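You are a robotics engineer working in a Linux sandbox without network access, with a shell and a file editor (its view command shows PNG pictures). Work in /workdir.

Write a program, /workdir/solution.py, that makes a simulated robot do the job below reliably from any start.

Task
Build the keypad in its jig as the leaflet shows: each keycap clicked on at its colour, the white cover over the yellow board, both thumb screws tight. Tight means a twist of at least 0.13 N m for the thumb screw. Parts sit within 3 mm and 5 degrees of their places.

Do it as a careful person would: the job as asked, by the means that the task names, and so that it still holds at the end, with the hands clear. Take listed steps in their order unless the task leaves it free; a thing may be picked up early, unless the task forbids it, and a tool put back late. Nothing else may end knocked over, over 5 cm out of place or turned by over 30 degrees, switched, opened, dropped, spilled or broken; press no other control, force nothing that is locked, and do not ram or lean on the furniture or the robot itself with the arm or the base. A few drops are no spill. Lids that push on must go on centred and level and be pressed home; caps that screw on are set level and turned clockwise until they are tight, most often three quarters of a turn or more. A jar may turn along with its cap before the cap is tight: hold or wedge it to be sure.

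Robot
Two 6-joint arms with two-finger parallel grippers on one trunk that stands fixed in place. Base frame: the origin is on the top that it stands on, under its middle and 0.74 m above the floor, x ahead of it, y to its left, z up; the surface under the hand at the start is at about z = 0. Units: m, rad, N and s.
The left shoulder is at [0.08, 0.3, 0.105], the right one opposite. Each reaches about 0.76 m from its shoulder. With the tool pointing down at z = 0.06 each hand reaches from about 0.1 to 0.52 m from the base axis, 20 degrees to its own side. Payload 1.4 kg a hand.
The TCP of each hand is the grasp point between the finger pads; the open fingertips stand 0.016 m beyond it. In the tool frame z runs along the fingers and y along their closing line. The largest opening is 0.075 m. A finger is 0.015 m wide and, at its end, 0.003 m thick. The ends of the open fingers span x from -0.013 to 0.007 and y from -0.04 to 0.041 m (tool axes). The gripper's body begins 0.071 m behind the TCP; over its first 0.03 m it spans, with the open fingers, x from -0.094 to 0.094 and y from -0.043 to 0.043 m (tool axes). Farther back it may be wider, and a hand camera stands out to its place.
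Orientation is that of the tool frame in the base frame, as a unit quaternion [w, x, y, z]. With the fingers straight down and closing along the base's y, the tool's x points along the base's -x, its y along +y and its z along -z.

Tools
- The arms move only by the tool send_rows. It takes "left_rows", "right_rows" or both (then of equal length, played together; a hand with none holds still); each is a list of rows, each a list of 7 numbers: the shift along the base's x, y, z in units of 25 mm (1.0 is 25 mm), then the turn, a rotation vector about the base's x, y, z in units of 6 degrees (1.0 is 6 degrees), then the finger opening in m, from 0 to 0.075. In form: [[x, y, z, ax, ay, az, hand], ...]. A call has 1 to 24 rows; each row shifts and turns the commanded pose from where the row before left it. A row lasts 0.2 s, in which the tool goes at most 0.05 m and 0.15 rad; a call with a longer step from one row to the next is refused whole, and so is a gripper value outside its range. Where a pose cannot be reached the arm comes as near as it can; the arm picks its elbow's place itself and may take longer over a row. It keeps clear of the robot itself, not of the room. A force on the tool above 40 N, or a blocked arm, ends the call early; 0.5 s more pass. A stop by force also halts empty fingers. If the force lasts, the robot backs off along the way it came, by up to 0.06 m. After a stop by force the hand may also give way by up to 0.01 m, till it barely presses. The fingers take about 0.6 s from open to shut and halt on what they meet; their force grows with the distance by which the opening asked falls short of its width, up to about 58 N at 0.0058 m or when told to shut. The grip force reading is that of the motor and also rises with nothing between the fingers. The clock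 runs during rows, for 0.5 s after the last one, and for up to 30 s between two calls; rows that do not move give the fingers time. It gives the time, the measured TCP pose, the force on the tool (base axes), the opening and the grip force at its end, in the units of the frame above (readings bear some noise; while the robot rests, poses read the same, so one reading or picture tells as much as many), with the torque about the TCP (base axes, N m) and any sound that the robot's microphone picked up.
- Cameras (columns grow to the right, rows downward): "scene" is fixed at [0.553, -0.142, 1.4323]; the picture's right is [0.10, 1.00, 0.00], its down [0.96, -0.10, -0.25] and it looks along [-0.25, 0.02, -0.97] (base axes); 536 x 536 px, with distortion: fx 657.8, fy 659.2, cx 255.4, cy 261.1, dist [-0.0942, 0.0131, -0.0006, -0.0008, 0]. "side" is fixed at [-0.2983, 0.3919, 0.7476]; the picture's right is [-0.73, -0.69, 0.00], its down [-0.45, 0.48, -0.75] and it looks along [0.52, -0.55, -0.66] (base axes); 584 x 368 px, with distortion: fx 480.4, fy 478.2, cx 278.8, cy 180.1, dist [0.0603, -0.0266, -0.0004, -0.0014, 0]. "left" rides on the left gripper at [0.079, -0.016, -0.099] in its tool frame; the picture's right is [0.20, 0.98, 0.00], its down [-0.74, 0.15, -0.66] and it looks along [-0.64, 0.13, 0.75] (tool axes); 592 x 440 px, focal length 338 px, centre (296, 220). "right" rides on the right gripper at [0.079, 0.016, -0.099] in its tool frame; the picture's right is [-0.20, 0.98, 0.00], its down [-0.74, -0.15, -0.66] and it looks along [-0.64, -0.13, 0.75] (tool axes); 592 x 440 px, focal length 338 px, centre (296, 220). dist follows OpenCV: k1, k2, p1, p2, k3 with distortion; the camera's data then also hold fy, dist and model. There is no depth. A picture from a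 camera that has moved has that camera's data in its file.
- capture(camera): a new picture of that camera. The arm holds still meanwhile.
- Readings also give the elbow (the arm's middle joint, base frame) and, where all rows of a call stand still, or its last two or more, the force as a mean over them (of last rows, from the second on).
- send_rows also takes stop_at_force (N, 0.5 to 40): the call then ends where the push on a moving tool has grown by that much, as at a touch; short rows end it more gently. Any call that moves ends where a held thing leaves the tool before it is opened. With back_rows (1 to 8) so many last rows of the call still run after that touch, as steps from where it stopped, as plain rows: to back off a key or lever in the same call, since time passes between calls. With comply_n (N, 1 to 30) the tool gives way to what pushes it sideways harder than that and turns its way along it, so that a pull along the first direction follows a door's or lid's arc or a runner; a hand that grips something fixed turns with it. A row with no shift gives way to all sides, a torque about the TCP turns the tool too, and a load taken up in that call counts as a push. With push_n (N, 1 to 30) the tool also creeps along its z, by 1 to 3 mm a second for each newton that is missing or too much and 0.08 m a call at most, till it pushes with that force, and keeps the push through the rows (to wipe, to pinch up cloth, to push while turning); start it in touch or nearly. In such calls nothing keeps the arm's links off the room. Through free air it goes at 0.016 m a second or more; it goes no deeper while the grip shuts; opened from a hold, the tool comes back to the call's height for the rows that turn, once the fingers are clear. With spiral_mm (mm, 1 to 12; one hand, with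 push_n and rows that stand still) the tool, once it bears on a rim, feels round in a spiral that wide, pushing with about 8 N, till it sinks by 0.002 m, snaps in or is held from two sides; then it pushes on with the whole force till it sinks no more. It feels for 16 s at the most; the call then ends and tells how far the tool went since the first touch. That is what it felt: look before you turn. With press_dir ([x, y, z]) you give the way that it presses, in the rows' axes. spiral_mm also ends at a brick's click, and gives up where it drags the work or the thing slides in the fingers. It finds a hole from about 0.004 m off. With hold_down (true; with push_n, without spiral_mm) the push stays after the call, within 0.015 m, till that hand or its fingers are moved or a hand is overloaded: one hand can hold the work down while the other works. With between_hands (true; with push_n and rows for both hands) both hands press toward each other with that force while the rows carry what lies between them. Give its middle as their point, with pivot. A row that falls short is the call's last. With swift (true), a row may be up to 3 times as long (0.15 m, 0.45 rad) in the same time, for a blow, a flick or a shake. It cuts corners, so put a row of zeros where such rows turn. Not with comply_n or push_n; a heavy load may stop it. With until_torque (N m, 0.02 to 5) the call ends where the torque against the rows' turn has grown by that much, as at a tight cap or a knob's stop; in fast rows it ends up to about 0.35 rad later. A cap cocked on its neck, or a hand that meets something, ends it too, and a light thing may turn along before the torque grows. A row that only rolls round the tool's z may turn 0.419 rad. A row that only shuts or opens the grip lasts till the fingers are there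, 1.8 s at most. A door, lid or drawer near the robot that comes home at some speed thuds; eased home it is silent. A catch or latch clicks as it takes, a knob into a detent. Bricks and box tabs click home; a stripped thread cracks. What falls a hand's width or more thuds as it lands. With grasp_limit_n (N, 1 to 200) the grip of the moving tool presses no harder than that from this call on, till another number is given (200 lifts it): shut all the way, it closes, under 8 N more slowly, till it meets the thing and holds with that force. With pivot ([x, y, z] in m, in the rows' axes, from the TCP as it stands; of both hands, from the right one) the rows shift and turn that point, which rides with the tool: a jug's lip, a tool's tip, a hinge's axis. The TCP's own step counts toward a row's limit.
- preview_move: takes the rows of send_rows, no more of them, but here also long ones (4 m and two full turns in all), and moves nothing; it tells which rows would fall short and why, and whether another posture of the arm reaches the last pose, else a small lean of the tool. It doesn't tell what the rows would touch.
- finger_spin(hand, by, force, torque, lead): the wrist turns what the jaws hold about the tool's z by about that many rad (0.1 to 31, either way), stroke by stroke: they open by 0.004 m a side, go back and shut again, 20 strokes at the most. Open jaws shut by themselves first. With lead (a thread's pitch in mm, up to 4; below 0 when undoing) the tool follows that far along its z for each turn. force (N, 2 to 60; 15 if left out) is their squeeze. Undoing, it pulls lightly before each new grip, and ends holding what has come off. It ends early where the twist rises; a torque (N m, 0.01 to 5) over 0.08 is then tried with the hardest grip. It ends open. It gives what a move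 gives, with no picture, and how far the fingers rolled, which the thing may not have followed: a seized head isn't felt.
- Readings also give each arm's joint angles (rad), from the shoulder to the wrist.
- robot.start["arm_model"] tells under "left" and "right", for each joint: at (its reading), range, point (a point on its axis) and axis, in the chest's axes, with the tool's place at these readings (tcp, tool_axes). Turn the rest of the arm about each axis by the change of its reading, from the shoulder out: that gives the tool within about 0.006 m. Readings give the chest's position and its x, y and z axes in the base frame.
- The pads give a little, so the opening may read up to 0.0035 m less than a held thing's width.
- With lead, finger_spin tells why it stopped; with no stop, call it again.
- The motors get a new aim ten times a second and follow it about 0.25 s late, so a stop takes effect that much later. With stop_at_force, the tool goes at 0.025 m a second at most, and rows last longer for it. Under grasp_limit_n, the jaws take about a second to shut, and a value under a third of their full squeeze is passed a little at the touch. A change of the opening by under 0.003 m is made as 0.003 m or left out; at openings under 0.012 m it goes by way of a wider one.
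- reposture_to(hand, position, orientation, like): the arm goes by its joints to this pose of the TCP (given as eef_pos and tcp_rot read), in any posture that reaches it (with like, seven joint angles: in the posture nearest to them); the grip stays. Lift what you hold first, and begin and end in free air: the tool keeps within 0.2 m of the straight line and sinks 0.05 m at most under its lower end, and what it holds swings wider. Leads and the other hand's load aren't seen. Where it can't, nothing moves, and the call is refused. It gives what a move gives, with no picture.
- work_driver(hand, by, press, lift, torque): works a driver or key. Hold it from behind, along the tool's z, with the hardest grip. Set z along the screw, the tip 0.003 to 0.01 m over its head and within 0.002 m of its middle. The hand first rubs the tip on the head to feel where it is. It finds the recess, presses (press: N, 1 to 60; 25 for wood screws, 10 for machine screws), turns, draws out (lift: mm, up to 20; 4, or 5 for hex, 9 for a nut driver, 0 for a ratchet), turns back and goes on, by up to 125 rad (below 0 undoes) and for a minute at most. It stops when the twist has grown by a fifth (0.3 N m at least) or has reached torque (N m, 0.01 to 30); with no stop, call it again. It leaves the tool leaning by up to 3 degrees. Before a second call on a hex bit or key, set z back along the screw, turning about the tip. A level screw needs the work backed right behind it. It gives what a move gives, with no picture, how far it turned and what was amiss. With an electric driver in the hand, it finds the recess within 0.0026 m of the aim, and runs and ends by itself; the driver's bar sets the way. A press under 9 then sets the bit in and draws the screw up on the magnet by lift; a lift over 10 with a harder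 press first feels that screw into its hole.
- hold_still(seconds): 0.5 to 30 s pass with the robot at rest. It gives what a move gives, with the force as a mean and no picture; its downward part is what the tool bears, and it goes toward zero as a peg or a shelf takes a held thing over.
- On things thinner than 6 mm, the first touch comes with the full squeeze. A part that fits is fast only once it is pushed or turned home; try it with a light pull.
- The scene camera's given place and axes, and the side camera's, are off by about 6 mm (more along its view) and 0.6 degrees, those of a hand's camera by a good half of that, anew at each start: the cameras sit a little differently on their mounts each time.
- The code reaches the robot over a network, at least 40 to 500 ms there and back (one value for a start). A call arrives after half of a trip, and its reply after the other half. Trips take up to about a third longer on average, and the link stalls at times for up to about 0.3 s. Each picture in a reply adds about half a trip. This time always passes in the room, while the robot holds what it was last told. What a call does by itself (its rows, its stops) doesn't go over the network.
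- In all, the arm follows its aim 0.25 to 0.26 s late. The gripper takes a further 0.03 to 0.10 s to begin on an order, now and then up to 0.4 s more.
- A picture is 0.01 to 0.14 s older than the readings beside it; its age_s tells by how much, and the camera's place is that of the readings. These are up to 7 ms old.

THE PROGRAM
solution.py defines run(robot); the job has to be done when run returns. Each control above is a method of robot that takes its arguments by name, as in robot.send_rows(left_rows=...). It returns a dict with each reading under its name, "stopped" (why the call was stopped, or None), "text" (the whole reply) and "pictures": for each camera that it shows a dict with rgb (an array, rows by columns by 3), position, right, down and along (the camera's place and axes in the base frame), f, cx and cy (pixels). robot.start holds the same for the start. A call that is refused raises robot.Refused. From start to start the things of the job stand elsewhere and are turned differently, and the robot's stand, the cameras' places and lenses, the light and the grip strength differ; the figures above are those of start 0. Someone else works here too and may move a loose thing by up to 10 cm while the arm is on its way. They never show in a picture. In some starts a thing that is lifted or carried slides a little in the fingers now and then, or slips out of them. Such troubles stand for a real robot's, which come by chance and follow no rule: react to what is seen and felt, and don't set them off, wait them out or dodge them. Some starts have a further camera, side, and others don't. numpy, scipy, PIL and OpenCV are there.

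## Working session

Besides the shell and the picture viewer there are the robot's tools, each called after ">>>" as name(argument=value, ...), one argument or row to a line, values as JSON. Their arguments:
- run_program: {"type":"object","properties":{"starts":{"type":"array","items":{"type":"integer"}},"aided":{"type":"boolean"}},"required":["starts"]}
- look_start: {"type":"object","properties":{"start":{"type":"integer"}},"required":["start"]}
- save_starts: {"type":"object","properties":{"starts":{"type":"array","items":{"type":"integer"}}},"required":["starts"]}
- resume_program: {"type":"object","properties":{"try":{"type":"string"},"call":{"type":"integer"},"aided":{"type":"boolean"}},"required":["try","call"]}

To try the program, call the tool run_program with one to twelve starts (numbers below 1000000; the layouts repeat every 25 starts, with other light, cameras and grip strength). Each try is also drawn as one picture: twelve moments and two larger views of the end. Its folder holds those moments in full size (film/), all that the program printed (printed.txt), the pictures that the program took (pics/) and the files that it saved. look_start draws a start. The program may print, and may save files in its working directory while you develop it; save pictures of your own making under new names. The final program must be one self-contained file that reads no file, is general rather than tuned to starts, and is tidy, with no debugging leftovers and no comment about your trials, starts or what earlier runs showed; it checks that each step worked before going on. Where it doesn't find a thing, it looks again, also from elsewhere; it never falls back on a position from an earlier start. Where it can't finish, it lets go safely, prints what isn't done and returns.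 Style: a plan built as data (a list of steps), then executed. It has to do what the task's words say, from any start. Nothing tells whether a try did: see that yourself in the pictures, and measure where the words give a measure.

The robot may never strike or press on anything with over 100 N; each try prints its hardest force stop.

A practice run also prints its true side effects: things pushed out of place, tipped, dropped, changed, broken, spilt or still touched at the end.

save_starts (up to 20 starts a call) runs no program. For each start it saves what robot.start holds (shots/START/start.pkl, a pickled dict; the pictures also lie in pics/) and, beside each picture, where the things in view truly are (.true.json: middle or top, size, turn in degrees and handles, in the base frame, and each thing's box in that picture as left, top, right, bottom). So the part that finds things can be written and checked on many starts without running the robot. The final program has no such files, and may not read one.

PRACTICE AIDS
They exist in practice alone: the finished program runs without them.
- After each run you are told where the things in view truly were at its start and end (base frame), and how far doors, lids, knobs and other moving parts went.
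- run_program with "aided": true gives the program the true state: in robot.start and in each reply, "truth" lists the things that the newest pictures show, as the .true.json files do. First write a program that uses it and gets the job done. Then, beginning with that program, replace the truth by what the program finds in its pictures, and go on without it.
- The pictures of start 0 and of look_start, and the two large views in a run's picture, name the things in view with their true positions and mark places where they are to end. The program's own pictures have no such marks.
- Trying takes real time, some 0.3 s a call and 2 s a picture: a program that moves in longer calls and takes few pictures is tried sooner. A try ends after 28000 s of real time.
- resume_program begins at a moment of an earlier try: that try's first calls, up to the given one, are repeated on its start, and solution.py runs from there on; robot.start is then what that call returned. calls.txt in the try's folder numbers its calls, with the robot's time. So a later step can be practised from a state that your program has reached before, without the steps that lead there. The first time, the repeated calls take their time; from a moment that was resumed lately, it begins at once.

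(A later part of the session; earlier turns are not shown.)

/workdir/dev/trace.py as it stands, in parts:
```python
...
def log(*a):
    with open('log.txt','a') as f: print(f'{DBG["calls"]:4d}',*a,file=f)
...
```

>>> run_program(
  starts=[2,3,5,8,13],
  aided=true,
)

```text
start 2: the program ran to its end; ended at 4311 s after 1242 calls; force stops 0; side effects: none; picture: runs/025_start2/film.png
truly, at the start (base frame, m): grey keypad case middle [0.158, 0.092, 0.016], turned -81.0 degrees; yellow keypad board middle [0.242, 0.36, 0.019], turned -96.0 degrees; white keypad cover middle [0.499, 0.341, 0.011], turned 158.0 degrees; red keycap middle [0.235, -0.154, 0.008], turned -179.0 degrees; red keycap middle [0.365, -0.093, 0.008], turned -102.0 degrees; green keycap middle [0.262, -0.025, 0.008], turned -97.0 degrees; green keycap middle [0.299, -0.225, 0.008], turned -15.0 degrees; blue keycap middle [0.238, -0.245, 0.008], turned -120.0 degrees; blue keycap middle [0.205, -0.1, 0.008], turned -179.0 degrees; orange keycap middle [0.263, -0.118, 0.008], turned -115.0 degrees; orange keycap middle [0.171, -0.381, 0.008], turned -149.0 degrees; black keycap middle [0.273, -0.174, 0.008], turned -167.0 degrees; black keycap middle [0.183, -0.173, 0.008], turned -75.0 degrees; thumb screw middle [0.386, -0.223, 0.017], turned -96.0 degrees; thumb screw middle [0.382, -0.267, 0.017], turned -96.0 degrees; screw block middle [0.384, -0.245, 0.007], turned -96.0 degrees
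truly, at the end (base frame, m): grey keypad case middle [0.335, 0.063, 0.024], turned -90.0 degrees; yellow keypad board middle [0.335, 0.069, 0.032], turned -90.0 degrees; white keypad cover middle [0.335, 0.069, 0.031], turned -90.0 degrees; red keycap middle [0.348, 0.143, 0.04], turned 166.0 degrees; red keycap middle [0.323, 0.143, 0.04], turned -163.0 degrees; green keycap middle [0.322, 0.111, 0.04], turned -67.0 degrees; green keycap middle [0.347, 0.111, 0.04], turned -16.0 degrees; blue keycap middle [0.347, 0.079, 0.04], turned -166.0 degrees; blue keycap middle [0.322, 0.079, 0.04], turned -119.0 degrees; orange keycap middle [0.322, 0.047, 0.04], turned 139.0 degrees; orange keycap middle [0.347, 0.047, 0.04], turned -150.0 degrees; black keycap middle [0.322, 0.015, 0.04], turned 104.0 degrees; black keycap middle [0.347, 0.015, 0.04], turned -166.0 degrees; thumb screw middle [0.336, 0.176, 0.046], turned 4.0 degrees; thumb screw middle [0.334, -0.036, 0.05], turned -137.0 degrees; board rest middle [0.242, 0.36, 0.007], turned -96.0 degrees
FAILED tighten the first thumb screw
calls 1242 cpu 65 MB 189

start 3: the program ran to its end; ended at 3984 s after 1976 calls; force stops 0; side effects: none; picture: runs/025_start3/film.png
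truly, at the start (base frame, m): grey keypad case middle [0.234, 0.172, 0.016], turned -92.0 degrees; yellow keypad board middle [0.237, 0.449, 0.019], turned -119.0 degrees; white keypad cover middle [0.461, 0.549, 0.011], turned 32.0 degrees; red keycap middle [0.28, -0.227, 0.008], turned -9.0 degrees; red keycap middle [0.356, -0.015, 0.008], turned 10.0 degrees; green keycap middle [0.169, 0.076, 0.008], turned -54.0 degrees; green keycap middle [0.284, -0.117, 0.008], turned 125.0 degrees; blue keycap middle [0.378, -0.183, 0.008], turned 89.0 degrees; blue keycap middle [0.176, -0.071, 0.008], turned -88.0 degrees; orange keycap middle [0.392, 0.024, 0.008], turned -122.0 degrees; orange keycap middle [0.208, -0.193, 0.008], turned 24.0 degrees; black keycap middle [0.231, -0.112, 0.008], turned -87.0 degrees; black keycap middle [0.337, -0.261, 0.008], turned 104.0 degrees; thumb screw middle [0.509, -0.124, 0.013], turned -97.0 degrees; thumb screw middle [0.458, -0.076, 0.013], turned -175.0 degrees; leaflet middle [0.586, 0.165, 0.133], turned -89.0 degrees
truly, at the end (base frame, m): grey keypad case middle [0.335, 0.163, 0.024], turned -90.0 degrees; yellow keypad board middle [0.335, 0.17, 0.032], turned -90.0 degrees; white keypad cover middle [0.335, 0.169, 0.031], turned -90.0 degrees; red keycap middle [0.347, 0.244, 0.04], turned 110.0 degrees; red keycap middle [0.322, 0.243, 0.04], turned 131.0 degrees; green keycap middle [0.322, 0.211, 0.04], turned -39.0 degrees; green keycap middle [0.347, 0.212, 0.04], turned -174.0 degrees; blue keycap middle [0.348, 0.18, 0.04], turned -126.0 degrees; blue keycap middle [0.323, 0.179, 0.04], turned -73.0 degrees; orange keycap middle [0.323, 0.147, 0.04], turned -166.0 degrees; orange keycap middle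 [0.348, 0.148, 0.04], turned 113.0 degrees; black keycap middle [0.323, 0.115, 0.04], turned 167.0 degrees; black keycap middle [0.348, 0.116, 0.04], turned 104.0 degrees; thumb screw middle [0.468, 0.057, 0.009], turned -86.0 degrees; thumb screw middle [0.334, 0.276, 0.046], turned 41.0 degrees; screw block middle [0.385, -0.1, 0.007], turned -90.0 degrees
FAILED tighten the second thumb screw
calls 1976 cpu 99 MB 191

start 5: the program ran to its end; ended at 654 s after 434 calls; force stops 0; side effects: none; picture: runs/025_start5/film.png
truly, at the start (base frame, m): grey keypad case middle [0.186, 0.192, 0.016], turned -106.0 degrees; yellow keypad board middle [0.179, 0.452, 0.019], turned -88.0 degrees; white keypad cover middle [0.491, 0.464, 0.011], turned 12.0 degrees; red keycap middle [0.274, -0.224, 0.008], turned -147.0 degrees; red keycap middle [0.222, 0.001, 0.008], turned -81.0 degrees; green keycap middle [0.393, 0.009, 0.008], turned 72.0 degrees; green keycap middle [0.262, -0.166, 0.008], turned -122.0 degrees; blue keycap middle [0.336, -0.272, 0.008], turned 50.0 degrees; blue keycap middle [0.122, -0.05, 0.008], turned 63.0 degrees; orange keycap middle [0.331, -0.075, 0.008], turned -157.0 degrees; orange keycap middle [0.079, -0.171, 0.008], turned 112.0 degrees; black keycap middle [0.269, -0.106, 0.008], turned -117.0 degrees; black keycap middle [0.32, -0.179, 0.008], turned -49.0 degrees; thumb screw middle [0.531, -0.089, 0.013], turned -169.0 degrees; thumb screw middle [0.385, -0.172, 0.017], turned -90.0 degrees; screw block middle [0.385, -0.15, 0.007], turned -90.0 degrees
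truly, at the end (base frame, m): grey keypad case middle [0.331, 0.118, 0.033], turned -91.0 degrees; yellow keypad board middle [0.332, 0.125, 0.041], turned -91.0 degrees; white keypad cover middle [0.331, 0.124, 0.04], turned -91.0 degrees; red keycap middle [0.346, 0.198, 0.049], turned -59.0 degrees; red keycap middle [0.321, 0.199, 0.049], turned -37.0 degrees; green keycap middle [0.32, 0.167, 0.049], turned 11.0 degrees; green keycap middle [0.345, 0.166, 0.049], turned -47.0 degrees; blue keycap middle [0.344, 0.134, 0.049], turned 64.0 degrees; blue keycap middle [0.319, 0.135, 0.049], turned 91.0 degrees; orange keycap middle [0.319, 0.103, 0.049], turned -37.0 degrees; orange keycap middle [0.344, 0.102, 0.049], turned 34.0 degrees; black keycap middle [0.318, 0.071, 0.048], turned 152.0 degrees; black keycap middle [0.343, 0.07, 0.048], turned -125.0 degrees; thumb screw middle [0.333, 0.23, 0.06], turned -122.0 degrees; thumb screw middle [0.385, -0.172, 0.017], turned -90.0 degrees; leaflet middle [0.573, 0.173, 0.133], turned -83.0 degrees
FAILED put in the first thumb screw
calls 434 cpu 51 MB 181

start 8: the program ran to its end; ended at 1103 s after 485 calls; force stops 0; side effects: none; picture: runs/025_start8/film.png
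truly, at the start (base frame, m): grey keypad case middle [0.206, 0.216, 0.016], turned 100.0 degrees; yellow keypad board middle [0.219, 0.473, 0.019], turned -125.0 degrees; white keypad cover middle [0.406, 0.473, 0.011], turned -67.0 degrees; red keycap middle [0.153, -0.095, 0.008], turned -95.0 degrees; red keycap middle [0.27, 0.042, 0.008], turned 46.0 degrees; green keycap middle [0.173, -0.012, 0.008], turned -97.0 degrees; green keycap middle [0.195, -0.142, 0.008], turned -62.0 degrees; blue keycap middle [0.289, -0.157, 0.008], turned 15.0 degrees; orange keycap middle [0.333, -0.098, 0.008], turned -74.0 degrees; orange keycap middle [0.261, -0.211, 0.008], turned 106.0 degrees; black keycap middle [0.311, 0.001, 0.008], turned -82.0 degrees; black keycap middle [0.271, -0.097, 0.008], turned 51.0 degrees; thumb screw middle [0.45, 0.08, 0.013], turned -55.0 degrees; thumb screw middle [0.452, 0.001, 0.013], turned 107.0 degrees; leaflet middle [0.595, 0.172, 0.133], turned -91.0 degrees; screw block middle [0.385, -0.1, 0.007], turned -90.0 degrees
truly, at the end (base frame, m): grey keypad case middle [0.334, 0.163, 0.024], turned -90.0 degrees; yellow keypad board middle [0.335, 0.17, 0.032], turned -90.0 degrees; white keypad cover middle [0.335, 0.17, 0.031], turned -90.0 degrees; red keycap middle [0.347, 0.244, 0.04], turned -80.0 degrees; red keycap middle [0.322, 0.244, 0.04], turned 46.0 degrees; green keycap middle [0.322, 0.212, 0.04], turned -68.0 degrees; green keycap middle [0.347, 0.212, 0.04], turned -62.0 degrees; blue keycap middle [0.347, 0.18, 0.04], turned 88.0 degrees; blue keycap middle [0.322, 0.18, 0.04], turned 15.0 degrees; orange keycap middle [0.322, 0.148, 0.04], turned 46.0 degrees; orange keycap middle [0.347, 0.148,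 0.04], turned -104.0 degrees; black keycap middle [0.322, 0.116, 0.04], turned -81.0 degrees; black keycap middle [0.347, 0.116, 0.04], turned 21.0 degrees; thumb screw middle [0.334, 0.276, 0.046], turned 25.0 degrees; thumb screw middle [0.334, 0.064, 0.046], turned 34.0 degrees; board rest middle [0.22, 0.473, 0.007], turned -125.0 degrees
calls 485 cpu 47 MB 219

start 13: the program ran to its end; ended at 591 s after 442 calls; force stops 0; side effects: none; picture: runs/025_start13/film.png
truly, at the start (base frame, m): grey keypad case middle [0.219, 0.215, 0.016], turned -78.0 degrees; yellow keypad board middle [0.182, 0.496, 0.019], turned -67.0 degrees; white keypad cover middle [0.468, 0.428, 0.011], turned -12.0 degrees; red keycap middle [0.115, -0.081, 0.008], turned -154.0 degrees; red keycap middle [0.357, -0.03, 0.008], turned -70.0 degrees; green keycap middle [0.251, -0.014, 0.008], turned 179.0 degrees; green keycap middle [0.19, -0.039, 0.008], turned -88.0 degrees; blue keycap middle [0.25, -0.209, 0.008], turned -177.0 degrees; blue keycap middle [0.335, -0.143, 0.008], turned -85.0 degrees; orange keycap middle [0.212, -0.003, 0.008], turned 60.0 degrees; orange keycap middle [0.239, -0.262, 0.008], turned -51.0 degrees; black keycap middle [0.291, -0.085, 0.008], turned -56.0 degrees; black keycap middle [0.438, -0.207, 0.008], turned -58.0 degrees; thumb screw middle [0.409, -0.061, 0.017], turned -75.0 degrees; thumb screw middle [0.421, -0.104, 0.017], turned -75.0 degrees; screw block middle [0.415, -0.082, 0.007], turned -75.0 degrees
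truly, at the end (base frame, m): grey keypad case middle [0.334, 0.164, 0.024], turned -90.0 degrees; yellow keypad board middle [0.334, 0.17, 0.032], turned -90.0 degrees; white keypad cover middle [0.335, 0.17, 0.031], turned -90.0 degrees; red keycap middle [0.347, 0.244, 0.04], turned -48.0 degrees; red keycap middle [0.322, 0.244, 0.04], turned 20.0 degrees; green keycap middle [0.322, 0.212, 0.04], turned -165.0 degrees; green keycap middle [0.347, 0.212, 0.04], turned 3.0 degrees; blue keycap middle [0.347, 0.18, 0.04], turned -42.0 degrees; blue keycap middle [0.322, 0.18, 0.04], turned 125.0 degrees; orange keycap middle [0.322, 0.148, 0.04], turned 75.0 degrees; orange keycap middle [0.347, 0.148, 0.04], turned 99.0 degrees; black keycap middle [0.322, 0.116, 0.04], turned 4.0 degrees; black keycap middle [0.347, 0.116, 0.04], turned 32.0 degrees; thumb screw middle [0.409, -0.061, 0.017], turned -75.0 degrees; thumb screw middle [0.421, -0.104, 0.017], turned -75.0 degrees; screw block middle [0.415, -0.082, 0.007], turned -75.0 degrees
FAILED put in the first thumb screw
calls 442 cpu 56 MB 213
```

```bash
cd /workdir
for s in 2 3 5 8 13; do echo "== $s"; grep -E "STEP|TROUBLE|MISSED|SEATED|gland|REFUSED" runs/025_start$s/log.txt | awk '{ if ($2=="STEP") printf "\n%s %s %s %s:", $1,$4,$5,$6; else if ($2=="MISSED") printf " x"; else if ($2=="SEATED") printf " ok"; else {$1=""; printf " [%s]", $0} }' | tr '\n' ';' | cut -c1-1500; echo; done
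```

```text
== 2
;0 the parts : [ gland 0.181] [ gland 0.019];23 the case into: ok;41 the board onto: ok;59 on a red: ok;81 on a red: ok;103 on a green: ok;121 on a green: ok;140 on a blue: ok;161 on a blue: ok;179 on a orange: ok;195 on a orange: x ok;215 on a black: ok;231 on a black: ok;249 on the cover: ok [ TROUBLE the cover slipped out of the fingers] ok;336 in the first: ok ok;379 in the second: x x x x x x ok;424 the first thumb: [ TROUBLE there is no room to turn the thumb screw] [ TROUBLE there is no room to turn the thumb screw] [ TROUBLE there is no room to turn the thumb screw] [ TROUBLE there is no room to turn the thumb screw]

== 3
;0 the parts : [ gland 0.013] [ gland 0.149];23 the case into: ok;43 the board onto: ok;63 on a red: ok;80 on a red: ok ok;117 on a green: ok;133 on a green: ok;149 on a blue: ok;165 on a blue: ok [ TROUBLE the blue keycap is not where it was] ok;238 on a orange: ok;254 on a orange: ok ok;294 on a black: ok;311 on a black: ok;331 on the cover: [ TROUBLE the cover is not where it was] [ TROUBLE the cover is not where it was] [ TROUBLE the cover is not where it was] ok;497 in the first: ok;517 in the second: ok;543 the first thumb:;637 the second thumb:

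== 5
;0 the parts : [ gland 0.154] [ gland 0.015];23 the case into: ok;43 the board onto: ok;70 on a red: ok;86 on a red: ok ok;125 on a green: ok;143 on a green: ok;160 on a blue: ok;176 on a blue: ok;197 on a orange: ok;220 on a orange: x x x x x x x x x x x x x [ TROUBLE the orange keycap does not go home] ok;308 on a black: ok;324 on a black: ok;340 on the cover: ok;364 in the first: ok [ TROUBLE the thumb screw is not seen in the fingers] [ TROUBLE the thumb screw is not seen in the fingers] [ TROUBLE the thumb screw is not seen in the fingers] [ TROUBLE the thumb screw is not seen in the fingers]

== 8
;0 the parts : [ gland 0.145] [ gland 0.038];23 the case into: ok;49 the board onto: ok;67 on a red: ok;83 on a red: ok;100 on a green: ok;116 on a green: ok;133 on a blue: ok;151 on a blue: ok ok;187 on a orange: ok;205 on a orange: ok;226 on a black: ok;247 on a black: ok;264 on the cover: ok;286 in the first: ok;303 in the second: [ TROUBLE the thumb screw is not seen in the fingers] ok;332 the first thumb:;406 the second thumb:;483 the hands away:

== 13
;0 the parts : [ gland 0.01] [ gland 0.153];23 the case into: [ TROUBLE the case slipped out of the fingers] [ gland 0.009] [ gland 0.162] ok;74 the board onto: ok;97 on a red: ok;114 on a red: ok;134 on a green: ok;150 on a green: ok;166 on a blue: ok;185 on a blue: ok ok;224 on a orange: ok;240 on a orange: ok ok;277 on a black: ok;293 on a black: x ok;318 on the cover: [ TROUBLE the cover is not where it was] ok;378 in the first: [ TROUBLE the thumb screw is not where it was] [ TROUBLE the thumb screw is not where it was] [ REFUSED send_rows row 1 steps farther than a row can; nothing moved]
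```

```bash
cd /workdir && sed -n '/STEP set the case/,/STEP click on a green/p' runs/025_start8/log.txt | cut -c1-250 | head -70
```

```text
  23 STEP set the case into the jig
  23    route 5
  23  pick case [196.5 209.7 0.0 yaw 100.1 tilt 0.0] left cost 0.0 lean -0
  26    look jig 0.88 case 0.89 [196.5 209.9 0.0 yaw 100.0 tilt 0.0] TRUE [207.1 209.6 0.5 yaw 100.0 tilt 0.0] 0
  28    look jig 0.88 case 0.89 [196.6 210.2 0.0 yaw 100.2 tilt 0.0] TRUE [207.1 209.6 0.5 yaw 100.0 tilt 0.0] 0
  29    lowered [ 0.9  0.5 -0.3][0.1 0.2 0.2] [-0.1  0.1  0.8]
  32    look case* 0.96 jig 0.88 [198.6 210.6 45.0 yaw 100.3 tilt 0.4] TRUE [209.1 209.6 44.5 yaw 100.0 tilt 0.0] 0
  32    grip [-0.8 -0.3 -0.3][-0.1 -0.2  0.3] 0.0553
  32    route 5
  32  put case [325.3 170.1 8.0 yaw -89.9 tilt 0.0] 0.008 cost 1.5 tool x [0.0, -1.0, 0.0]
  32    route 5
  39    look case* 0.93 jig 0.86 off [ 0.9  4.  34.3][0.4 0.1 0.3]
  41    look case* 0.88 jig 0.86 off [-0.6  2.  10.4][0.3 0.  0.2]
  43    look case* 0.83 jig 0.96 off [ 0.9  0.2 10.9][ 0.1 -0.   0. ]
  44    call send_rows {'stopped': "stopped in row 13 (left hand): the force on the tool changed by as much as was asked; the commanded pose now lies on the row's line, as far along as the tool got"}
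  45    contact [-0.1 -0.2  1. ][-0.2 -0.2  0. ] [-1.9  0.9  1.6]
  46    look case* 0.90 jig 0.93 off [-0.2 -0.5  1.1][-0.1 -0.2  0. ]
  46    SEATED case 0.008
  49    look jig 0.85 case 0.74 off [ 0.  -1.1  0.8][-0.1 -0.   0.1]
  49 CK cpu 2 clock 82.0
  49 STEP set the board onto its pins
  49  pick board [209.3 473.8 13.0 yaw -124.9 tilt 0.0] left cost 0.5 lean -0
  52    look cover 0.99 board 0.87 [209.4 473.6 13.0 yaw -124.9 tilt 0.0] TRUE [219.0 473.0 13.0 yaw -125.0 tilt 0.0] 0
  53    lowered [ 0.3 -0.8 -0.2][ 0.1 -0.1 -0.5] [ 0.  -0.2  0.9]
  56    look board* 0.89 cover 1.00 [211.0 473.4 50.9 yaw -125.2 tilt 0.3] TRUE [221.0 473.0 50.0 yaw -125.0 tilt 0.0] 0
  56    grip [-0.5  0.1 -0.3][-0.1 -0.  -0.1] 0.0448
  56  put board [325.2 169.4 26.0 yaw -89.8 tilt 0.0] 0.0055 cost 1.9 tool x [0.0, -1.0, 0.0]
  59    look board* 0.90 jig 0.93 case 0.96 off [-0.2 -1.2 35.8][-0.5  0.4 -0.1] TRUE [ 0.  -1.5 34.5] tilt 1,0
  61    look board* 0.92 jig 0.92 case 0.57 off [-0.6  1.   7.1][0.1 0.3 0.4] TRUE [-1.  -0.5  5.5] tilt 1,0
  62    call send_rows {'stopped': "stopped in row 9 (left hand): the force on the tool changed by as much as was asked; the commanded pose now lies on the row's line, as far along as the tool got"}
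  63    contact [-0.3 -0.3  0.8][-0.  -0.  -0.1] [-0.3  0.9  0.9]
  64    look board* 0.92 jig 0.91 case 0.82 off [-0.3 -0.7  0.5][-0.1  0.  -0.1] TRUE [-1.  -0.5 -0.5] tilt 0,0
  64    SEATED board 0.0055
  67    look jig 0.83 case 0.71 board 0.86 off [-0.3 -0.1  0.4][-0.  -0.  -0.1] TRUE [-1.  -0.5 -0.5] tilt 0,0
  67 CK cpu 1 clock 106.2
  67 STEP click on a red keycap
  67  pick red keycap [260.6 41.8 0.0 yaw -0.0 tilt 0.0] left cost 0.3 lean -0
  70    look jig 0.87 case 0.77 board 0.84 red k 0.99 black 1.00 [260.1 41.6 -0.0 yaw 0.0 tilt 0.0] TRUE [270.0 42.0 0.0 yaw 46.0 tilt 0.0] 0
  71    lowered [-1.1 -0.  -0.5][-0.1 -0.1 -0.1] [-0.5  0.2  0.8]
  74    look red k* 0.93 jig 0.78 case 0.78 board 0.86 black 1.00 [261.1 39.6 43.0 yaw -0.2 tilt 0.5] TRUE [271.0 40.0 42.0 yaw 46.0 tilt 0.0] 0
  74    grip [-2.8 -0.  -1.2][ 0.  -0.1 -0.1] 0.0135
  74  put red keycap [312.2 243.5 31.8 yaw -89.9 tilt 0.0] 0.0048 cost 0.4 tool x [-1.0, 0.0, 0.0]
  77    look red k* 0.91 jig 0.92 case 0.78 board 0.83 off [-2.7 -0.6 23.1][ 0.2  0.2 -0. ] TRUE [-2.5 -1.  24.4] tilt 0,0
  79    look red k* 0.92 jig 0.90 case 0.81 board 0.81 off [-0.2 -0.9  7.3][-0.1 -0.1 -0. ] TRUE [ 0.5 -1.   8.4] tilt 0,0
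  80    call send_rows {'stopped': "stopped in row 14 (left hand): the force on the tool changed by as much as was asked; the commanded pose now lies on the row's line, as far along as the tool got", 'heard': 'snap'}
  81    contact [-0.1  0.4 -0.6][-0.3 -0.4 -0. ] [-1.  -0.3  1. ]
  81    SEATED red keycap 0.0048
  83 CK cpu 2 clock 130.8
  83 STEP click on a red keycap
  83  pick red keycap [142.6 -95.2 -0.0 yaw -0.0 tilt 0.0] left cost 0.0 lean -0
  86    look red k 1.00 green 1.00 green 1.00 [142.7 -95.1 -0.0 yaw -0.0 tilt 0.0] TRUE [153.0 -95.0 0.0 yaw -95.0 tilt 0.0] 0
  87    lowered [1.1 2.6 0.3][ 0.1 -0.1 -0. ] [-0.6  1.   0.9]
  91    look red k* 1.00 green 1.00 green 1.00 [143.0 -94.4 38.9 yaw -0.1 tilt 0.1] TRUE [153.0 -94.0 39.0 yaw -95.0 tilt 0.0] 0
  91    grip [-1.  -0.1  0.3][ 0.1 -0.1  0.1] 0.0135
  91  put red keycap [337.2 243.2 31.8 yaw -90.0 tilt 0.0] 0.0048 cost 0.2 tool x [-0.97, 0.26, 0.0]
  94    look red k* 0.85 jig 0.92 case 0.78 board 0.87 off [ 0.8  3.1 24.9][ 0.5 -0.1  0. ] TRUE [-0.5  3.  27.4] tilt 0,0
  96    look red k* 0.85 jig 0.93 cover 0.87 case 0.88 board 0.86 off [0.7 0.6 8.1][ 0.1  0.2 -0. ] TRUE [-0.5  1.  10.4] tilt 0,0
  97    call send_rows {'stopped': "stopped in row 16 (left hand): the force on the tool changed by as much as was asked; the commanded pose now lies on the row's line, as far along as the tool got", 'heard': 'snap'}
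  98    contact [ 1.4  1.  -2.4][-0.1 -0.6 -0. ] [-1.2  0.8  1.2]
  98    SEATED red keycap 0.0048
 100 CK cpu 1 clock 157.6
 100 STEP click on a green keycap
```

```bash
cd /workdir && cat > dev/lg.sh <<'E'
#!/bin/bash
# usage: lg.sh RUNDIR from to  -> log lines between those call numbers, shortened
awk -v a=$2 -v b=$3 '$1+0>=a && $1+0<=b && $1 ~ /^[0-9]+$/' /workdir/runs/$1/log.txt | sed -E "s/stopped in row ([0-9]+) \((left|right) hand\): /r\1 /; s/the force on the tool changed by as much as was asked; the commanded pose now lies on the row's line, as far along as the tool got/FORCE/; s/call send_rows //; s/ +/ /g" | cut -c1-${4:-230}
E
chmod +x dev/lg.sh; dev/lg.sh 025_start2 249 470 | grep -v "route\| gland"
```

```text
 249 CK cpu 2 clock 444.8
 249 STEP put on the cover
 249 pick cover [509.1 346.0 0.0 yaw 158.3 tilt 0.0] left cost 0.6 lean -10
 256 look cover 0.97 [509.4 346.3 0.0 yaw 158.3 tilt 0.0] TRUE [499.0 341.0 -0.5 yaw 158.0 tilt 0.0] 0
 257 lowered [-1.7 1.4 0.4][0. 0.1 0.1] [-1.6 -0.4 0.8]
 261 look cover* 0.74 [509.2 347.3 40.9 yaw 158.4 tilt 0.5] TRUE [499.0 341.0 40.5 yaw 158.0 tilt 0.0] 0
 261 grip [-3.1 -0.4 0.1][-0.1 -0.5 -0.1] 0.0558
 261 put cover [370.0 420.0 0.0 yaw -75.0 tilt 0.0] 0.0 cost 0.1 tool x [0.25, -0.95, -0.16]
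 264 look cover* 0.68 off [-1.2 2.2 41. ][ 0.1 0.3 -0.2]
 266 {'stopped': "r7 FORCE"}
 267 contact [-0.3 0.5 -1.2][0.1 0.1 0.1] [-1.1 -0.4 0.7]
 268 look cover* 0.97 off [-0.3 0.5 -1.1][0.1 0.1 0.1]
 268 SEATED cover 0.0
 270 pick cover [369.7 420.5 0.0 yaw -74.9 tilt 0.0] left cost 0.1 lean 0
 274 look cover 0.97 [369.6 420.3 0.0 yaw -75.0 tilt 0.0] TRUE [359.0 415.0 -0.5 yaw -75.0 tilt 0.0] 0
 275 lowered [-0.8 0.4 -1. ][-0.1 0.1 0.2] [-1.2 0.8 -0.9]
 277 {'stopped': 'r7 the held thing left the tool; the commanded pose is now the measured one'}
 277 TROUBLE the cover slipped out of the fingers
 277 forget cover
 316 STOCK missing [] 
 316 pick cover [373.0 422.2 -0.0 yaw -75.0 tilt 0.0] left cost 0.1 lean -0
 319 look cover 0.97 [373.5 422.9 -0.0 yaw -75.0 tilt 0.0] TRUE [364.0 417.0 -0.5 yaw -75.0 tilt 0.0] 0
 320 lowered [ 0.9 0.6 -0.3][ 0.4 -0. -0.4] [-0.1 0.2 0.1]
 323 look cover* 0.79 [374.0 424.6 39.7 yaw -75.0 tilt 0.2] TRUE [365.0 418.0 39.5 yaw -75.0 tilt 0.0] 0
 323 grip [ 0.4 -0.8 -0.6][ 0.2 -0.2 -0.3] 0.0558
 323 put cover [344.6 73.4 20.1 yaw -89.9 tilt 0.1] 0.0066 cost 0.3 tool x [0.0, 1.0, 0.0]
 328 look cover* 0.84 jig 0.98 off [ 0.5 0.5 34.9][ 0.2 0.2 -0.1] TRUE [ 0. -1.5 34. ] tilt 0,0
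 330 look cover* 0.98 jig 0.97 off [ 0.5 -0.9 10.1][ 0. 0.2 -0.1] TRUE [ 0. -2.5 9. ] tilt 0,0
 331 {'stopped': "r11 FORCE"}
 332 contact [0.2 0.4 0.6][ 0.2 -0.2 0.1] [-0.7 0.3 0.4]
 333 look cover* 0.98 jig 0.97 off [0. 0.7 0.5][ 0. -0.1 0.1] TRUE [ 0. -0.5 -1. ] tilt 0,0
 333 SEATED cover 0.0066
 336 look jig 0.94 cover 0.99 off [0.1 1.2 0.8][-0. 0. 0.1] TRUE [ 0. -0.5 -1. ] tilt 0,0
 336 CK cpu 8 clock 575.3
 336 STEP put in the first thumb screw
 336 pick thumb screw [396.0 -221.3 4.0 yaw -95.5 tilt 0.0] right cost 0.8 lean 0
 341 look screw 0.88 thumb 0.59 thumb 0.72 [395.9 -221.1 4.0 yaw -95.5 tilt 0.0] TRUE [386.0 -223.0 4.0 yaw -96.0 tilt 0.0] 0
 342 lowered [-0.7 -2.3 -1.1][-0.8 0.1 -0.2] [0.3 0.1 1.1]
 346 look thumb* 0.52 screw 0.87 thumb 0.65 [394.8 -222.5 33.0 yaw -95.6 tilt 0.2] TRUE [384.0 -225.0 32.0 yaw -96.0 tilt 0.0] 1
 346 grip [-0.2 -0.4 -0.3][-0.3 -0.1 -0.2] 0.0167
 346 put thumb screw [130.0 0.0 -0.0 yaw 0.0 tilt 0.0] 0.0 cost 0.0 tool x [-0.26, -0.96, 0.0]
 351 look thumb* 0.71 jig 0.66 cover 0.89 case 0.73 off [-0. -1.1 33.4][ 0.5 -0.3 0. ]
 353 {'stopped': "r7 FORCE"}
 354 contact [-0.8 -2.4 -0.1][ 0.2 -0.3 0. ] [0.2 0.8 1.1]
 354 SEATED thumb screw 0.0
 356 pick thumb screw [129.2 -2.3 0.0 yaw 14.8 tilt 0.0] left cost 0.0 lean 0
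 361 look jig 0.80 cover 1.00 case 0.79 thumb 0.74 [129.0 -2.7 0.0 yaw 14.8 tilt 0.0] TRUE [120.0 -6.0 0.0 yaw 15.0 tilt 0.0] 0
 363 look jig 0.75 cover 1.00 case 0.86 thumb 0.76 [129.3 -2.4 -0.0 yaw 14.8 tilt 0.0] TRUE [120.0 -6.0 0.0 yaw 15.0 tilt 0.0] 0
 364 lowered [ 0.4 0.7 -0.7][-0.3 -0.1 0. ] [ 0.1 -0.2 1.8]
 367 look thumb* 0.70 jig 0.78 cover 0.99 case 0.88 [129.9 -0.5 32.8 yaw 14.6 tilt 0.1] TRUE [121.0 -5.0 32.0 yaw 15.0 tilt 0.0] 0
 367 grip [-0.2 0. -1. ][-0.1 0.3 0.1] 0.0167
 367 put thumb screw [344.0 179.7 36.5 yaw -89.8 tilt 0.0] 0.0065 cost 0.2 tool x [-0.87, 0.5, -0.01]
 372 look thumb* 0.53 jig 0.83 cover 0.99 case 0.72 off [ 2. 0.3 25.2][ 0.1 -0.4 -0. ] TRUE [ 2. 0. 25.] tilt 1,0
 374 look thumb* 0.58 jig 0.80 cover 0.97 case 0.65 off [0.5 0.7 9.6][-0. -0.4 -0. ] TRUE [ 0. 1. 10.] tilt 1,0
 375 {'stopped': "r10 FORCE"}
 376 contact [0.6 0.9 0.8][-0.2 -0.1 0. ] [0. 0.1 0.3]
 376 SEATED thumb screw 0.0065
 379 look jig 0.84 cover 0.99 case 0.68 thumb 0.84 off [0.5 0.7 0.5][0. 0.1 0. ] TRUE [0. 1. 1.] tilt 0,0
 379 CK cpu 4 clock 649.3
 379 STEP put in the second thumb screw
 379 pick thumb screw [392.6 -265.4 4.0 yaw -95.5 tilt 0.0] right cost 0.8 lean 0
 384 look screw 0.99 thumb 0.58 [391.4 -265.1 4.0 yaw -95.5 tilt 0.0] TRUE [381.0 -268.0 4.0 yaw -96.0 tilt 0.0] 0
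 385 lowered [ 1.3 -0.2 -1.2][ 0.5 -0.1 -0.2] [-0.3 0.7 1. ]
 388 look thumb* 0.49 thumb* 0.82 screw 0.83 [397.9 -266.4 32.5 yaw -96.1 tilt 7.1] TRUE [383.0 -269.0 33.0 yaw -96.0 tilt 0.0] 0
 388 grip [-6.4 -1.2 -0.3][ 0.9 -6.9 -0.1] 0.0163
 388 put thumb screw [344.7 -32.2 36.5 yaw -89.8 tilt 0.0] 0.0065 cost 0.2 tool x [-0.86, 0.49, 0.12]
 393 look thumb* 0.86 jig 0.76 cover 0.98 case 0.75 off [-0.5 0.2 25.8][-0.4 -0.1 0. ] TRUE [-4. 3. 29.] tilt 7,0
 395 look thumb* 0.58 jig 0.85 cover 1.00 case 0.73 off [-0.4 -0.2 10.6][-0. 0.7 -0. ] TRUE [-3. 3. 14.] tilt 8,0
 396 {'stopped': "r10 FORCE"}
 397 contact [-1.2 -0. 3.6][ 0.2 -0. 0. ] [-0.4 -0.4 0.2]
 397 MISSED thumb screw 0.0065
 399 look thumb* 0.60 jig 0.77 cover 1.00 case 0.78 off [-1. 0.1 9.2][ 0.4 0.4 -0. ] TRUE [-2. 1. 10.] tilt 7,0
 400 {'stopped': "r6 FORCE"}
 401 contact [-1.5 2.3 6.2][0.6 0.6 0. ] [ 0.6 -0.3 1.8]
 401 MISSED thumb screw 0.0065
 403 look thumb* 0.62 jig 0.63 cover 0.97 case 0.86 off [-0.6 0.9 9.8][ 0.8 0.9 -0. ] TRUE [-1. -0. 10.] tilt 7,0
 404 {'stopped': "r6 FORCE"}
 405 contact [0.9 1. 5.5][0.5 0.2 0. ] [ 1. -0.1 -0.7]
 405 MISSED thumb screw 0.0065
 407 look thumb* 0.51 jig 0.73 cover 0.99 case 0.91 off [-1.7 0.7 8.8][ 0.4 0.7 -0. ] TRUE [-2. 1. 8.] tilt 7,0
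 408 {'stopped': "r5 FORCE"}
 409 contact [-2.5 1.6 7.2][0.4 0.4 0. ] [ 0.3 0.6 -1.3]
 409 MISSED thumb screw 0.0065
 411 look thumb* 0.68 jig 0.80 cover 0.98 case 0.76 off [-1.3 1.4 10.2][ 0.6 0.7 -0. ] TRUE [-2. 2. 10.] tilt 6,0
 412 {'stopped': "r6 FORCE"}
 413 contact [-0.4 1.6 6. ][0.6 0.3 0. ] [ 0.2 -0.2 0. ]
 413 MISSED thumb screw 0.0065
 415 look thumb* 0.57 jig 0.74 cover 0.97 case 0.80 off [-1.4 0.9 8.5][ 0.4 0.6 -0. ] TRUE [-2. 1. 8.] tilt 6,0
 416 {'stopped': "r5 FORCE"}
 417 contact [-2.2 0.2 6.7][ 0.4 0.5 -0. ] [0.1 0. 0.5]
 417 MISSED thumb screw 0.0065
 419 look thumb* 0.63 jig 0.78 cover 0.99 case 0.93 off [-0.6 0.8 9.9][ 0.6 0.7 -0. ] TRUE [-1. 0. 10.] tilt 6,0
 420 {'stopped': "r10 FORCE"}
 421 contact [ 0.7 -1. 1.4][-0.4 -0.1 0. ] [0.4 1.3 0.4]
 421 SEATED thumb screw 0.0065
 424 look jig 0.70 cover 0.98 case 0.67 thumb 0.87 off [ 1.1 -0.4 0.9][ 0. 0.1 -0. ] TRUE [0. 1. 1.] tilt 0,0
 424 CK cpu 3 clock 713.9
 424 STEP tighten the first thumb screw
 429 look jig 0.92 cover 0.84 thumb 0.74 off [0.9 0.8 3.5][ 0. 0. -0.] TRUE [0. 1. 4.5] tilt 0,0
 430 lowered [ 1.2 1.3 -0.4][0.2 0.1 0.4] [ 0.1 -0.5 0. ]
 431 look jig 0.87 cover 0.87 case 1.00 thumb 0.52 off [0.8 0.9 3.3][ 0. 0. -0.] TRUE [0. 1. 4.5] tilt 0,0
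 431 spin from [ 0.8 0.7 29.4] left by 2.62 q6 -1.07
 432 call finger_spin {'fingers rolled': 2.618, 'strokes': 2}
 433 spin to [-0.1 -1.7 29.6] 0.0265 q6 1.28
 435 spin from [ 1.5 -0.7 29.5] left by 2.62 q6 -1.07
 436 call finger_spin {'fingers rolled': 2.618, 'strokes': 2}
 437 spin to [ 0.5 -2.5 32.5] 0.0269 q6 1.28
 439 spin from [ 0.7 -0.9 30.7] left by 2.62 q6 -1.07
 440 call finger_spin {'fingers rolled': 2.618, 'strokes': 2}
 441 spin to [ 0.4 -3.1 32.5] 0.0269 q6 1.27
 443 spin from [-0.4 -1.6 30.1] left by 2.62 q6 -1.07
 444 call finger_spin {'fingers rolled': 2.618, 'strokes': 2}
 445 spin to [ 0.7 -1.3 31.9] 0.0269 q6 1.29
 447 look jig 0.81 cover 0.85 thumb 0.65 off [0.8 0.9 2.8][ 0. 0. -0.] TRUE [1. 0. 3.5] tilt 0,0
 448 spin from [ 0.3 -0.9 30.8] left by 2.62 q6 -1.07
 449 call finger_spin {'fingers rolled': 2.618, 'strokes': 2}
 450 spin to [-1.2 -2.3 32.4] 0.0279 q6 1.28
 452 spin from [ 0.1 -0.2 30.4] left by 2.62 q6 -1.07
 453 call finger_spin {'fingers rolled': 2.618, 'strokes': 2}
 454 spin to [ 0.5 -2.1 32. ] 0.0269 q6 1.27
 456 spin from [ 1.3 -0.5 31.5] left by 2.62 q6 -1.07
 457 call finger_spin {'fingers rolled': 2.618, 'strokes': 2}
 458 spin to [ 0.1 -2. 32.5] 0.0279 q6 1.27
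 460 spin from [ 1. -0.3 31.3] left by 2.62 q6 -1.07
 461 call finger_spin {'fingers rolled': 2.618, 'strokes': 2}
 462 spin to [-0.1 -3.7 32.7] 0.0279 q6 1.26
 464 look jig 0.85 cover 0.91 case 0.93 thumb 0.74 off [0.7 1. 1.6][ 0. 0. -0.] TRUE [0. 0. 2.5] tilt 0,0
 464 spin from [-0.3 0.2 31.1] left by 2.62 q6 -1.07
 465 call finger_spin {'fingers rolled': 2.618, 'strokes': 2}
 466 spin to [-0.6 -2.3 31.1] 0.0279 q6 1.27
 468 spin from [ 1.6 -0.9 32.2] left by 2.62 q6 -1.07
 469 call finger_spin {'fingers rolled': 2.618, 'strokes': 2}
 470 spin to [ 0.5 -0.8 33.1] 0.0279 q6 1.29
```

```bash
cd /workdir && dev/lg.sh 025_start2 470 530 200 | grep -v "route\| gland\|spin from\|spin to"; grep -c spin runs/025_start2/log.txt; dev/lg.sh 025_start2 530 1300 200 | grep -E "look|TROUB|lowered" | awk 'NR%8==0' | head -12;  cat dev/dm.py; grep -n -i "twist\|tight\|screw" runs/025_start8/printed.txt | head
```

```text
 473 call finger_spin {'fingers rolled': 2.618, 'strokes': 2}
 476 call finger_spin {'fingers rolled': 2.618, 'strokes': 2}
 479 look jig 0.79 cover 0.88 case 0.82 thumb 0.72 off [0.8 1. 0.6][ 0. 0.1 -0. ] TRUE [0. 0. 0.5] tilt 0,0
 480 call finger_spin {'fingers rolled': 2.618, 'strokes': 2}
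 484 call finger_spin {'fingers rolled': 2.618, 'strokes': 2}
 488 call finger_spin {'stopped': 'the twist at the wrist rose to the torque asked for', 'fingers rolled': 1.902, 'strokes': 3}
 492 call finger_spin {'fingers rolled': 2.618, 'strokes': 2}
 495 look jig 0.78 cover 0.86 thumb 0.79 off [ 0.8 1. -0.5][ 0. 0.1 -0. ] TRUE [1. 1. 0.5] tilt 0,0
 496 call finger_spin {'fingers rolled': 2.618, 'strokes': 2}
 500 call finger_spin {'fingers rolled': 2.618, 'strokes': 2}
 504 call finger_spin {'fingers rolled': 2.618, 'strokes': 2}
 508 call finger_spin {'fingers rolled': 2.618, 'strokes': 2}
 511 look jig 0.79 cover 0.88 case 1.00 thumb 0.78 off [ 0.9 1.1 -1.2][ 0. 0.1 -0. ] TRUE [1. 1. 0.5] tilt 0,0
 512 call finger_spin {'fingers rolled': 2.618, 'strokes': 3}
 516 call finger_spin {'fingers rolled': 2.618, 'strokes': 2}
 521 look jig 0.81 cover 0.91 case 0.82 thumb 0.92 off [ 0.8 1. -1.5][ 0. 0.1 -0. ] TRUE [0. 0. 0.5] tilt 0,0
 524 look jig 0.95 cover 0.90 case 0.56 thumb 0.79 off [ 0.8 1. -1.6][ 0. 0.1 -0. ] TRUE [0. 0. 0.5] tilt 0,0
 525 lowered [ 1.5 -0.8 1.2][-0.2 -0.6 -0.1] [-0.6 1.1 0.7]
 526 look jig 0.81 cover 0.90 case 1.00 thumb 0.77 off [ 0.9 1. -2. ][ 0. 0.1 -0. ] TRUE [0. 0. 0.5] tilt 0,0
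 528 call finger_spin {'fingers rolled': 2.618, 'strokes': 2}
576
 622 lowered [2.1 0.3 0.3][-0.2 -0.4 0.1] [ 0.2 -0.5 0.6]
 715 look jig 0.88 cover 0.87 case 0.56 thumb 0.90 off [ 1.3 2.2 -4. ][-0. 0.1 -0. ] TRUE [0. 1. 0.5] tilt 0,0
 809 look jig 0.89 cover 0.90 case 0.45 thumb 0.85 off [ 1.5 2.7 -4.5][-0. 0.1 -0. ] TRUE [0. 1. 0.5] tilt 0,0
 896 look jig 0.79 cover 0.90 case 0.98 thumb 0.73 off [ 1.8 3.1 -5. ][-0. 0.1 -0. ] TRUE [1. 1. 0.5] tilt 0,0
 975 look jig 0.83 cover 0.87 case 0.57 thumb 0.82 off [ 1.8 3.3 -5.2][-0. 0.1 -0. ] TRUE [0. 0. 0.5] tilt 0,0
1056 look jig 0.79 cover 0.86 case 0.85 thumb 0.69 off [ 2. 3.5 -5.2][-0. 0.1 -0. ] TRUE [0. 0. 0.5] tilt 0,0
1133 look jig 0.82 cover 0.89 case 0.96 thumb 0.79 off [ 1.9 3.5 -5.4][-0. 0.1 -0. ] TRUE [0. 1. 0.5] tilt 0,0
1242 look jig 0.93 cover 0.90 case 0.94 thumb 0.87 off [ 2.1 3.7 -6.2][-0. 0.1 -0. ] TRUE [1. 1. 0.5] tilt 0,0
# dm.py RUN cols scale [crop x0,y0,x1,y1] nums -> /tmp/v.png from dbg/
import sys,glob,cv2; from mont import mont
d=sorted(glob.glob(f'/workdir/runs/{sys.argv[1]}*'))[0]; a=sys.argv[4:]; c=None
if ',' in a[0]: c=[2*int(x) for x in a.pop(0).split(',')]
ims=[]
for n in a:
    i=cv2.imread(f'{d}/dbg/{int(n):03d}.jpg')
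    if i is None: i=cv2.resize(cv2.imread(glob.glob(f'{d}/pics/{int(n):03d}_*.png')[0]),None,fx=2,fy=2,interpolation=cv2.INTER_CUBIC)
    if c: i=i[c[1]:c[3],c[0]:c[2]].copy()
    cv2.putText(i,n,(5,i.shape[0]-8),0,0.9,(0,255,255),2); ims.append(i)
mont(ims,'/tmp/v.png',int(sys.argv[2]),float(sys.argv[3])/2)
```

```bash
cd /workdir && dev/lg.sh 025_start8 286 490 210 | grep -v "route\| gland\|spin from\|spin to" | awk '{ if ($0 ~ /2.618, .strokes.: 2}$/) next; print }'
```

```text
 286 look jig 0.98 cover 1.00 off [-0.5 1.4 0.5][ 0.1 -0. -0. ] TRUE [-1. -0.5 -1. ] tilt 0,0
 286 CK cpu 2 clock 449.2
 286 STEP put in the first thumb screw
 286 pick thumb screw [441.3 79.3 0.0 yaw 0.0 tilt 0.0] left cost 0.0 lean -0
 289 look jig 0.63 cover 1.00 case 0.97 thumb 0.73 thumb 0.83 [441.2 79.6 0.0 yaw 0.0 tilt 0.0] TRUE [450.0 80.0 0.0 yaw -55.0 tilt 0.0] 0
 290 lowered [-0.2 0.1 -1.7][ 0.4 0.3 -0.1] [0.2 0. 0.8]
 293 look thumb* 0.70 jig 0.63 cover 1.00 case 0.96 thumb 0.82 [442.0 79.0 35.3 yaw 0.0 tilt 0.3] TRUE [451.0 79.0 36.0 yaw -55.0 tilt 0.0] 1
 293 grip [-0.4 0.1 -1.7][-0.3 -0.3 0. ] 0.0163
 293 put thumb screw [325.1 276.3 36.6 yaw -89.9 tilt 0.0] 0.0065 cost 0.4 tool x [-0.97, -0.26, 0.01]
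 296 look thumb* 0.66 jig 0.83 cover 0.99 case 0.80 off [ 0.8 -0. 25.1][0.3 0.3 0. ] TRUE [ 0. -1. 27.] tilt 0,0
 298 look thumb* 0.74 jig 0.92 cover 0.95 case 0.81 off [-1.7 -0.4 8.2][-0.2 0.7 0. ] TRUE [-2. -1. 10.] tilt 0,0
 299 {'stopped': "r12 FORCE"}
 300 contact [ 1.1 -0.5 -0.7][ 0.1 -0.2 -0. ] [-0.6 -0.3 1.2]
 300 SEATED thumb screw 0.0065
 303 look jig 0.78 cover 0.98 case 0.79 thumb 0.62 off [ 1. -0.4 -0.9][-0.1 0. -0. ] TRUE [0. 0. 1.] tilt 0,0
 303 CK cpu 1 clock 473.0
 303 STEP put in the second thumb screw
 303 pick thumb screw [443.3 0.5 0.0 yaw 0.0 tilt 0.0] left cost 0.5 lean -10
 306 look thumb 0.86 [444.2 0.2 0.0 yaw 0.0 tilt 0.0] TRUE [452.0 1.0 0.0 yaw 107.0 tilt 0.0] 0
 307 lowered [-0.3 -0.1 0.7][-0.1 -0. 0.5] [ 3.4 -2.4 0.8]
 310 look thumb* 0.46 thumb* 0.62 thumb* 0.57 [445.6 -2.8 31.0 yaw -0.1 tilt 0.6] TRUE [453.0 -1.0 32.0 yaw 107.0 tilt 0.0] 1
 311 {'stopped': "r13 FORCE"}
 314 TROUBLE the thumb screw is not seen in the fingers
 315 pick thumb screw [443.9 -0.5 0.3 yaw -0.6 tilt 0.0] left cost 0.6 lean -10
 318 look thumb 0.86 [444.1 -0.5 0.3 yaw -0.6 tilt 0.0] TRUE [452.0 0.0 0.0 yaw 106.0 tilt 0.0] 0
 319 lowered [-0.7 0.6 -1.2][-0.1 0.2 0. ] [ 0.9 -1.2 -0.8]
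 322 look thumb* 0.66 [447.8 -0.2 33.9 yaw -0.5 tilt 1.2] TRUE [453.0 1.0 35.0 yaw 106.0 tilt 0.0] 1
 322 grip [-2.4 0.1 -1.4][-0.1 -0.9 0.1] 0.0163
 322 put thumb screw [325.1 64.2 36.5 yaw -89.9 tilt 0.0] 0.0065 cost 0.3 tool x [-0.7, 0.69, -0.16]
 325 look thumb* 0.60 jig 0.79 cover 1.00 case 0.67 off [-2. 1.8 23.8][0.1 0.1 0. ] TRUE [-3. 3. 26.] tilt 1,0
 327 look thumb* 0.66 jig 0.82 cover 0.99 case 0.97 off [-0.6 0.6 9. ][-0. -0. -0.] TRUE [-2. 2. 11.] tilt 1,0
 328 {'stopped': "r12 FORCE"}
 329 contact [ 2. -0.5 -0.7][-0.1 -0.2 0. ] [-1.3 0.2 -0.5]
 329 SEATED thumb screw 0.0065
 332 look jig 0.83 cover 0.99 case 0.63 thumb 0.80 off [ 2.1 -0.3 -0.9][ 0.1 0. -0. ] TRUE [ 0. -0. 1.] tilt 0,0
 332 CK cpu 2 clock 513.0
 332 STEP tighten the first thumb screw
 335 look jig 0.90 cover 0.83 thumb 0.79 off [ 0.2 -0.3 3.5][ 0. 0. -0.] TRUE [-1. 0. 4.5] tilt 0,0
 336 lowered [ 0.4 -0.6 -0.3][-0.2 0.2 0.5] [-0.1 -0.4 1.9]
 337 look jig 0.91 cover 0.81 thumb 0.54 off [ 0. -0. 3.7][ 0. 0. -0.] TRUE [-1. 0. 4.5] tilt 0,0
 351 look jig 0.88 cover 0.74 thumb 0.60 off [ 0.1 -0.1 3.3][-0. 0. -0.] TRUE [0. 1. 3.5] tilt 0,0
 366 look jig 0.87 cover 0.73 thumb 0.71 off [ 0.1 -0.1 2.6][-0. 0. -0.] TRUE [1. 0. 2.5] tilt 0,0
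 383 look jig 0.88 cover 0.79 thumb 0.70 off [ 0.1 -0.1 1.4][-0. 0. -0.] TRUE [0. 0. 0.5] tilt 0,0
 397 call finger_spin {'stopped': 'the twist at the wrist rose to the torque asked for', 'fingers rolled': 1.361, 'strokes': 3}
 400 look jig 0.88 cover 0.87 thumb 0.75 off [-0. -0.1 0. ][-0. 0. -0.] TRUE [-1. 0. 0.5] tilt 0,0
 402 call finger_spin {'stopped': 'the twist at the wrist rose to the torque asked for', 'fingers rolled': 1.676, 'strokes': 3}
 406 look jig 0.93 cover 0.99 case 0.83 thumb 0.83 off [ 0.1 -0.1 -0.2][-0. 0. -0.] TRUE [ 0. -1. 0.5] tilt 0,0
 406 CK cpu 2 clock 804.7
 406 STEP tighten the second thumb screw
 409 look jig 0.69 cover 0.98 case 0.88 thumb 0.70 off [ 1.1 -0.5 3.4][-0. 0. -0.] TRUE [-1. -1. 4.5] tilt 0,0
 410 lowered [-0.6 -0.8 0.5][0. 0. 0.4] [-0.1 0.5 1.4]
 411 look jig 0.67 cover 0.99 case 0.88 thumb 0.54 off [ 0.8 -0.3 3.3][-0. 0. -0.] TRUE [-1. -1. 4.5] tilt 0,0
 427 look jig 0.74 cover 0.97 case 0.81 thumb 0.55 off [ 0.6 -0.3 3.1][-0. 0. -0.] TRUE [ 0. -1. 3.5] tilt 0,0
 444 look jig 0.70 cover 0.97 case 0.80 thumb 0.72 off [ 0.5 -0.3 2.2][-0. 0. -0.] TRUE [ 0. -0. 2.5] tilt 0,0
 460 look jig 0.69 cover 0.97 case 0.88 thumb 0.77 off [ 0.4 -0.3 1.1][-0. 0. -0.] TRUE [ 0. -1. 0.5] tilt 0,0
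 474 call finger_spin {'stopped': 'the twist at the wrist rose to the torque asked for', 'fingers rolled': 1.71, 'strokes': 3}
 477 look jig 0.67 cover 0.99 case 0.88 thumb 0.79 off [ 0.3 -0.1 -0.1][-0. 0. -0.] TRUE [-1. -0. 0.5] tilt 0,0
 479 call finger_spin {'stopped': 'the twist at the wrist rose to the torque asked for', 'fingers rolled': 1.361, 'strokes': 3}
 483 look jig 0.91 cover 1.00 thumb 0.91 off [ 0.3 -0.2 -0.3][ 0. 0. -0.] TRUE [-1. -0. 0.5] tilt 0,0
 483 CK cpu 2 clock 1098.4
 483 STEP take the hands away
 485 CK cpu 0 clock 1103.2
```

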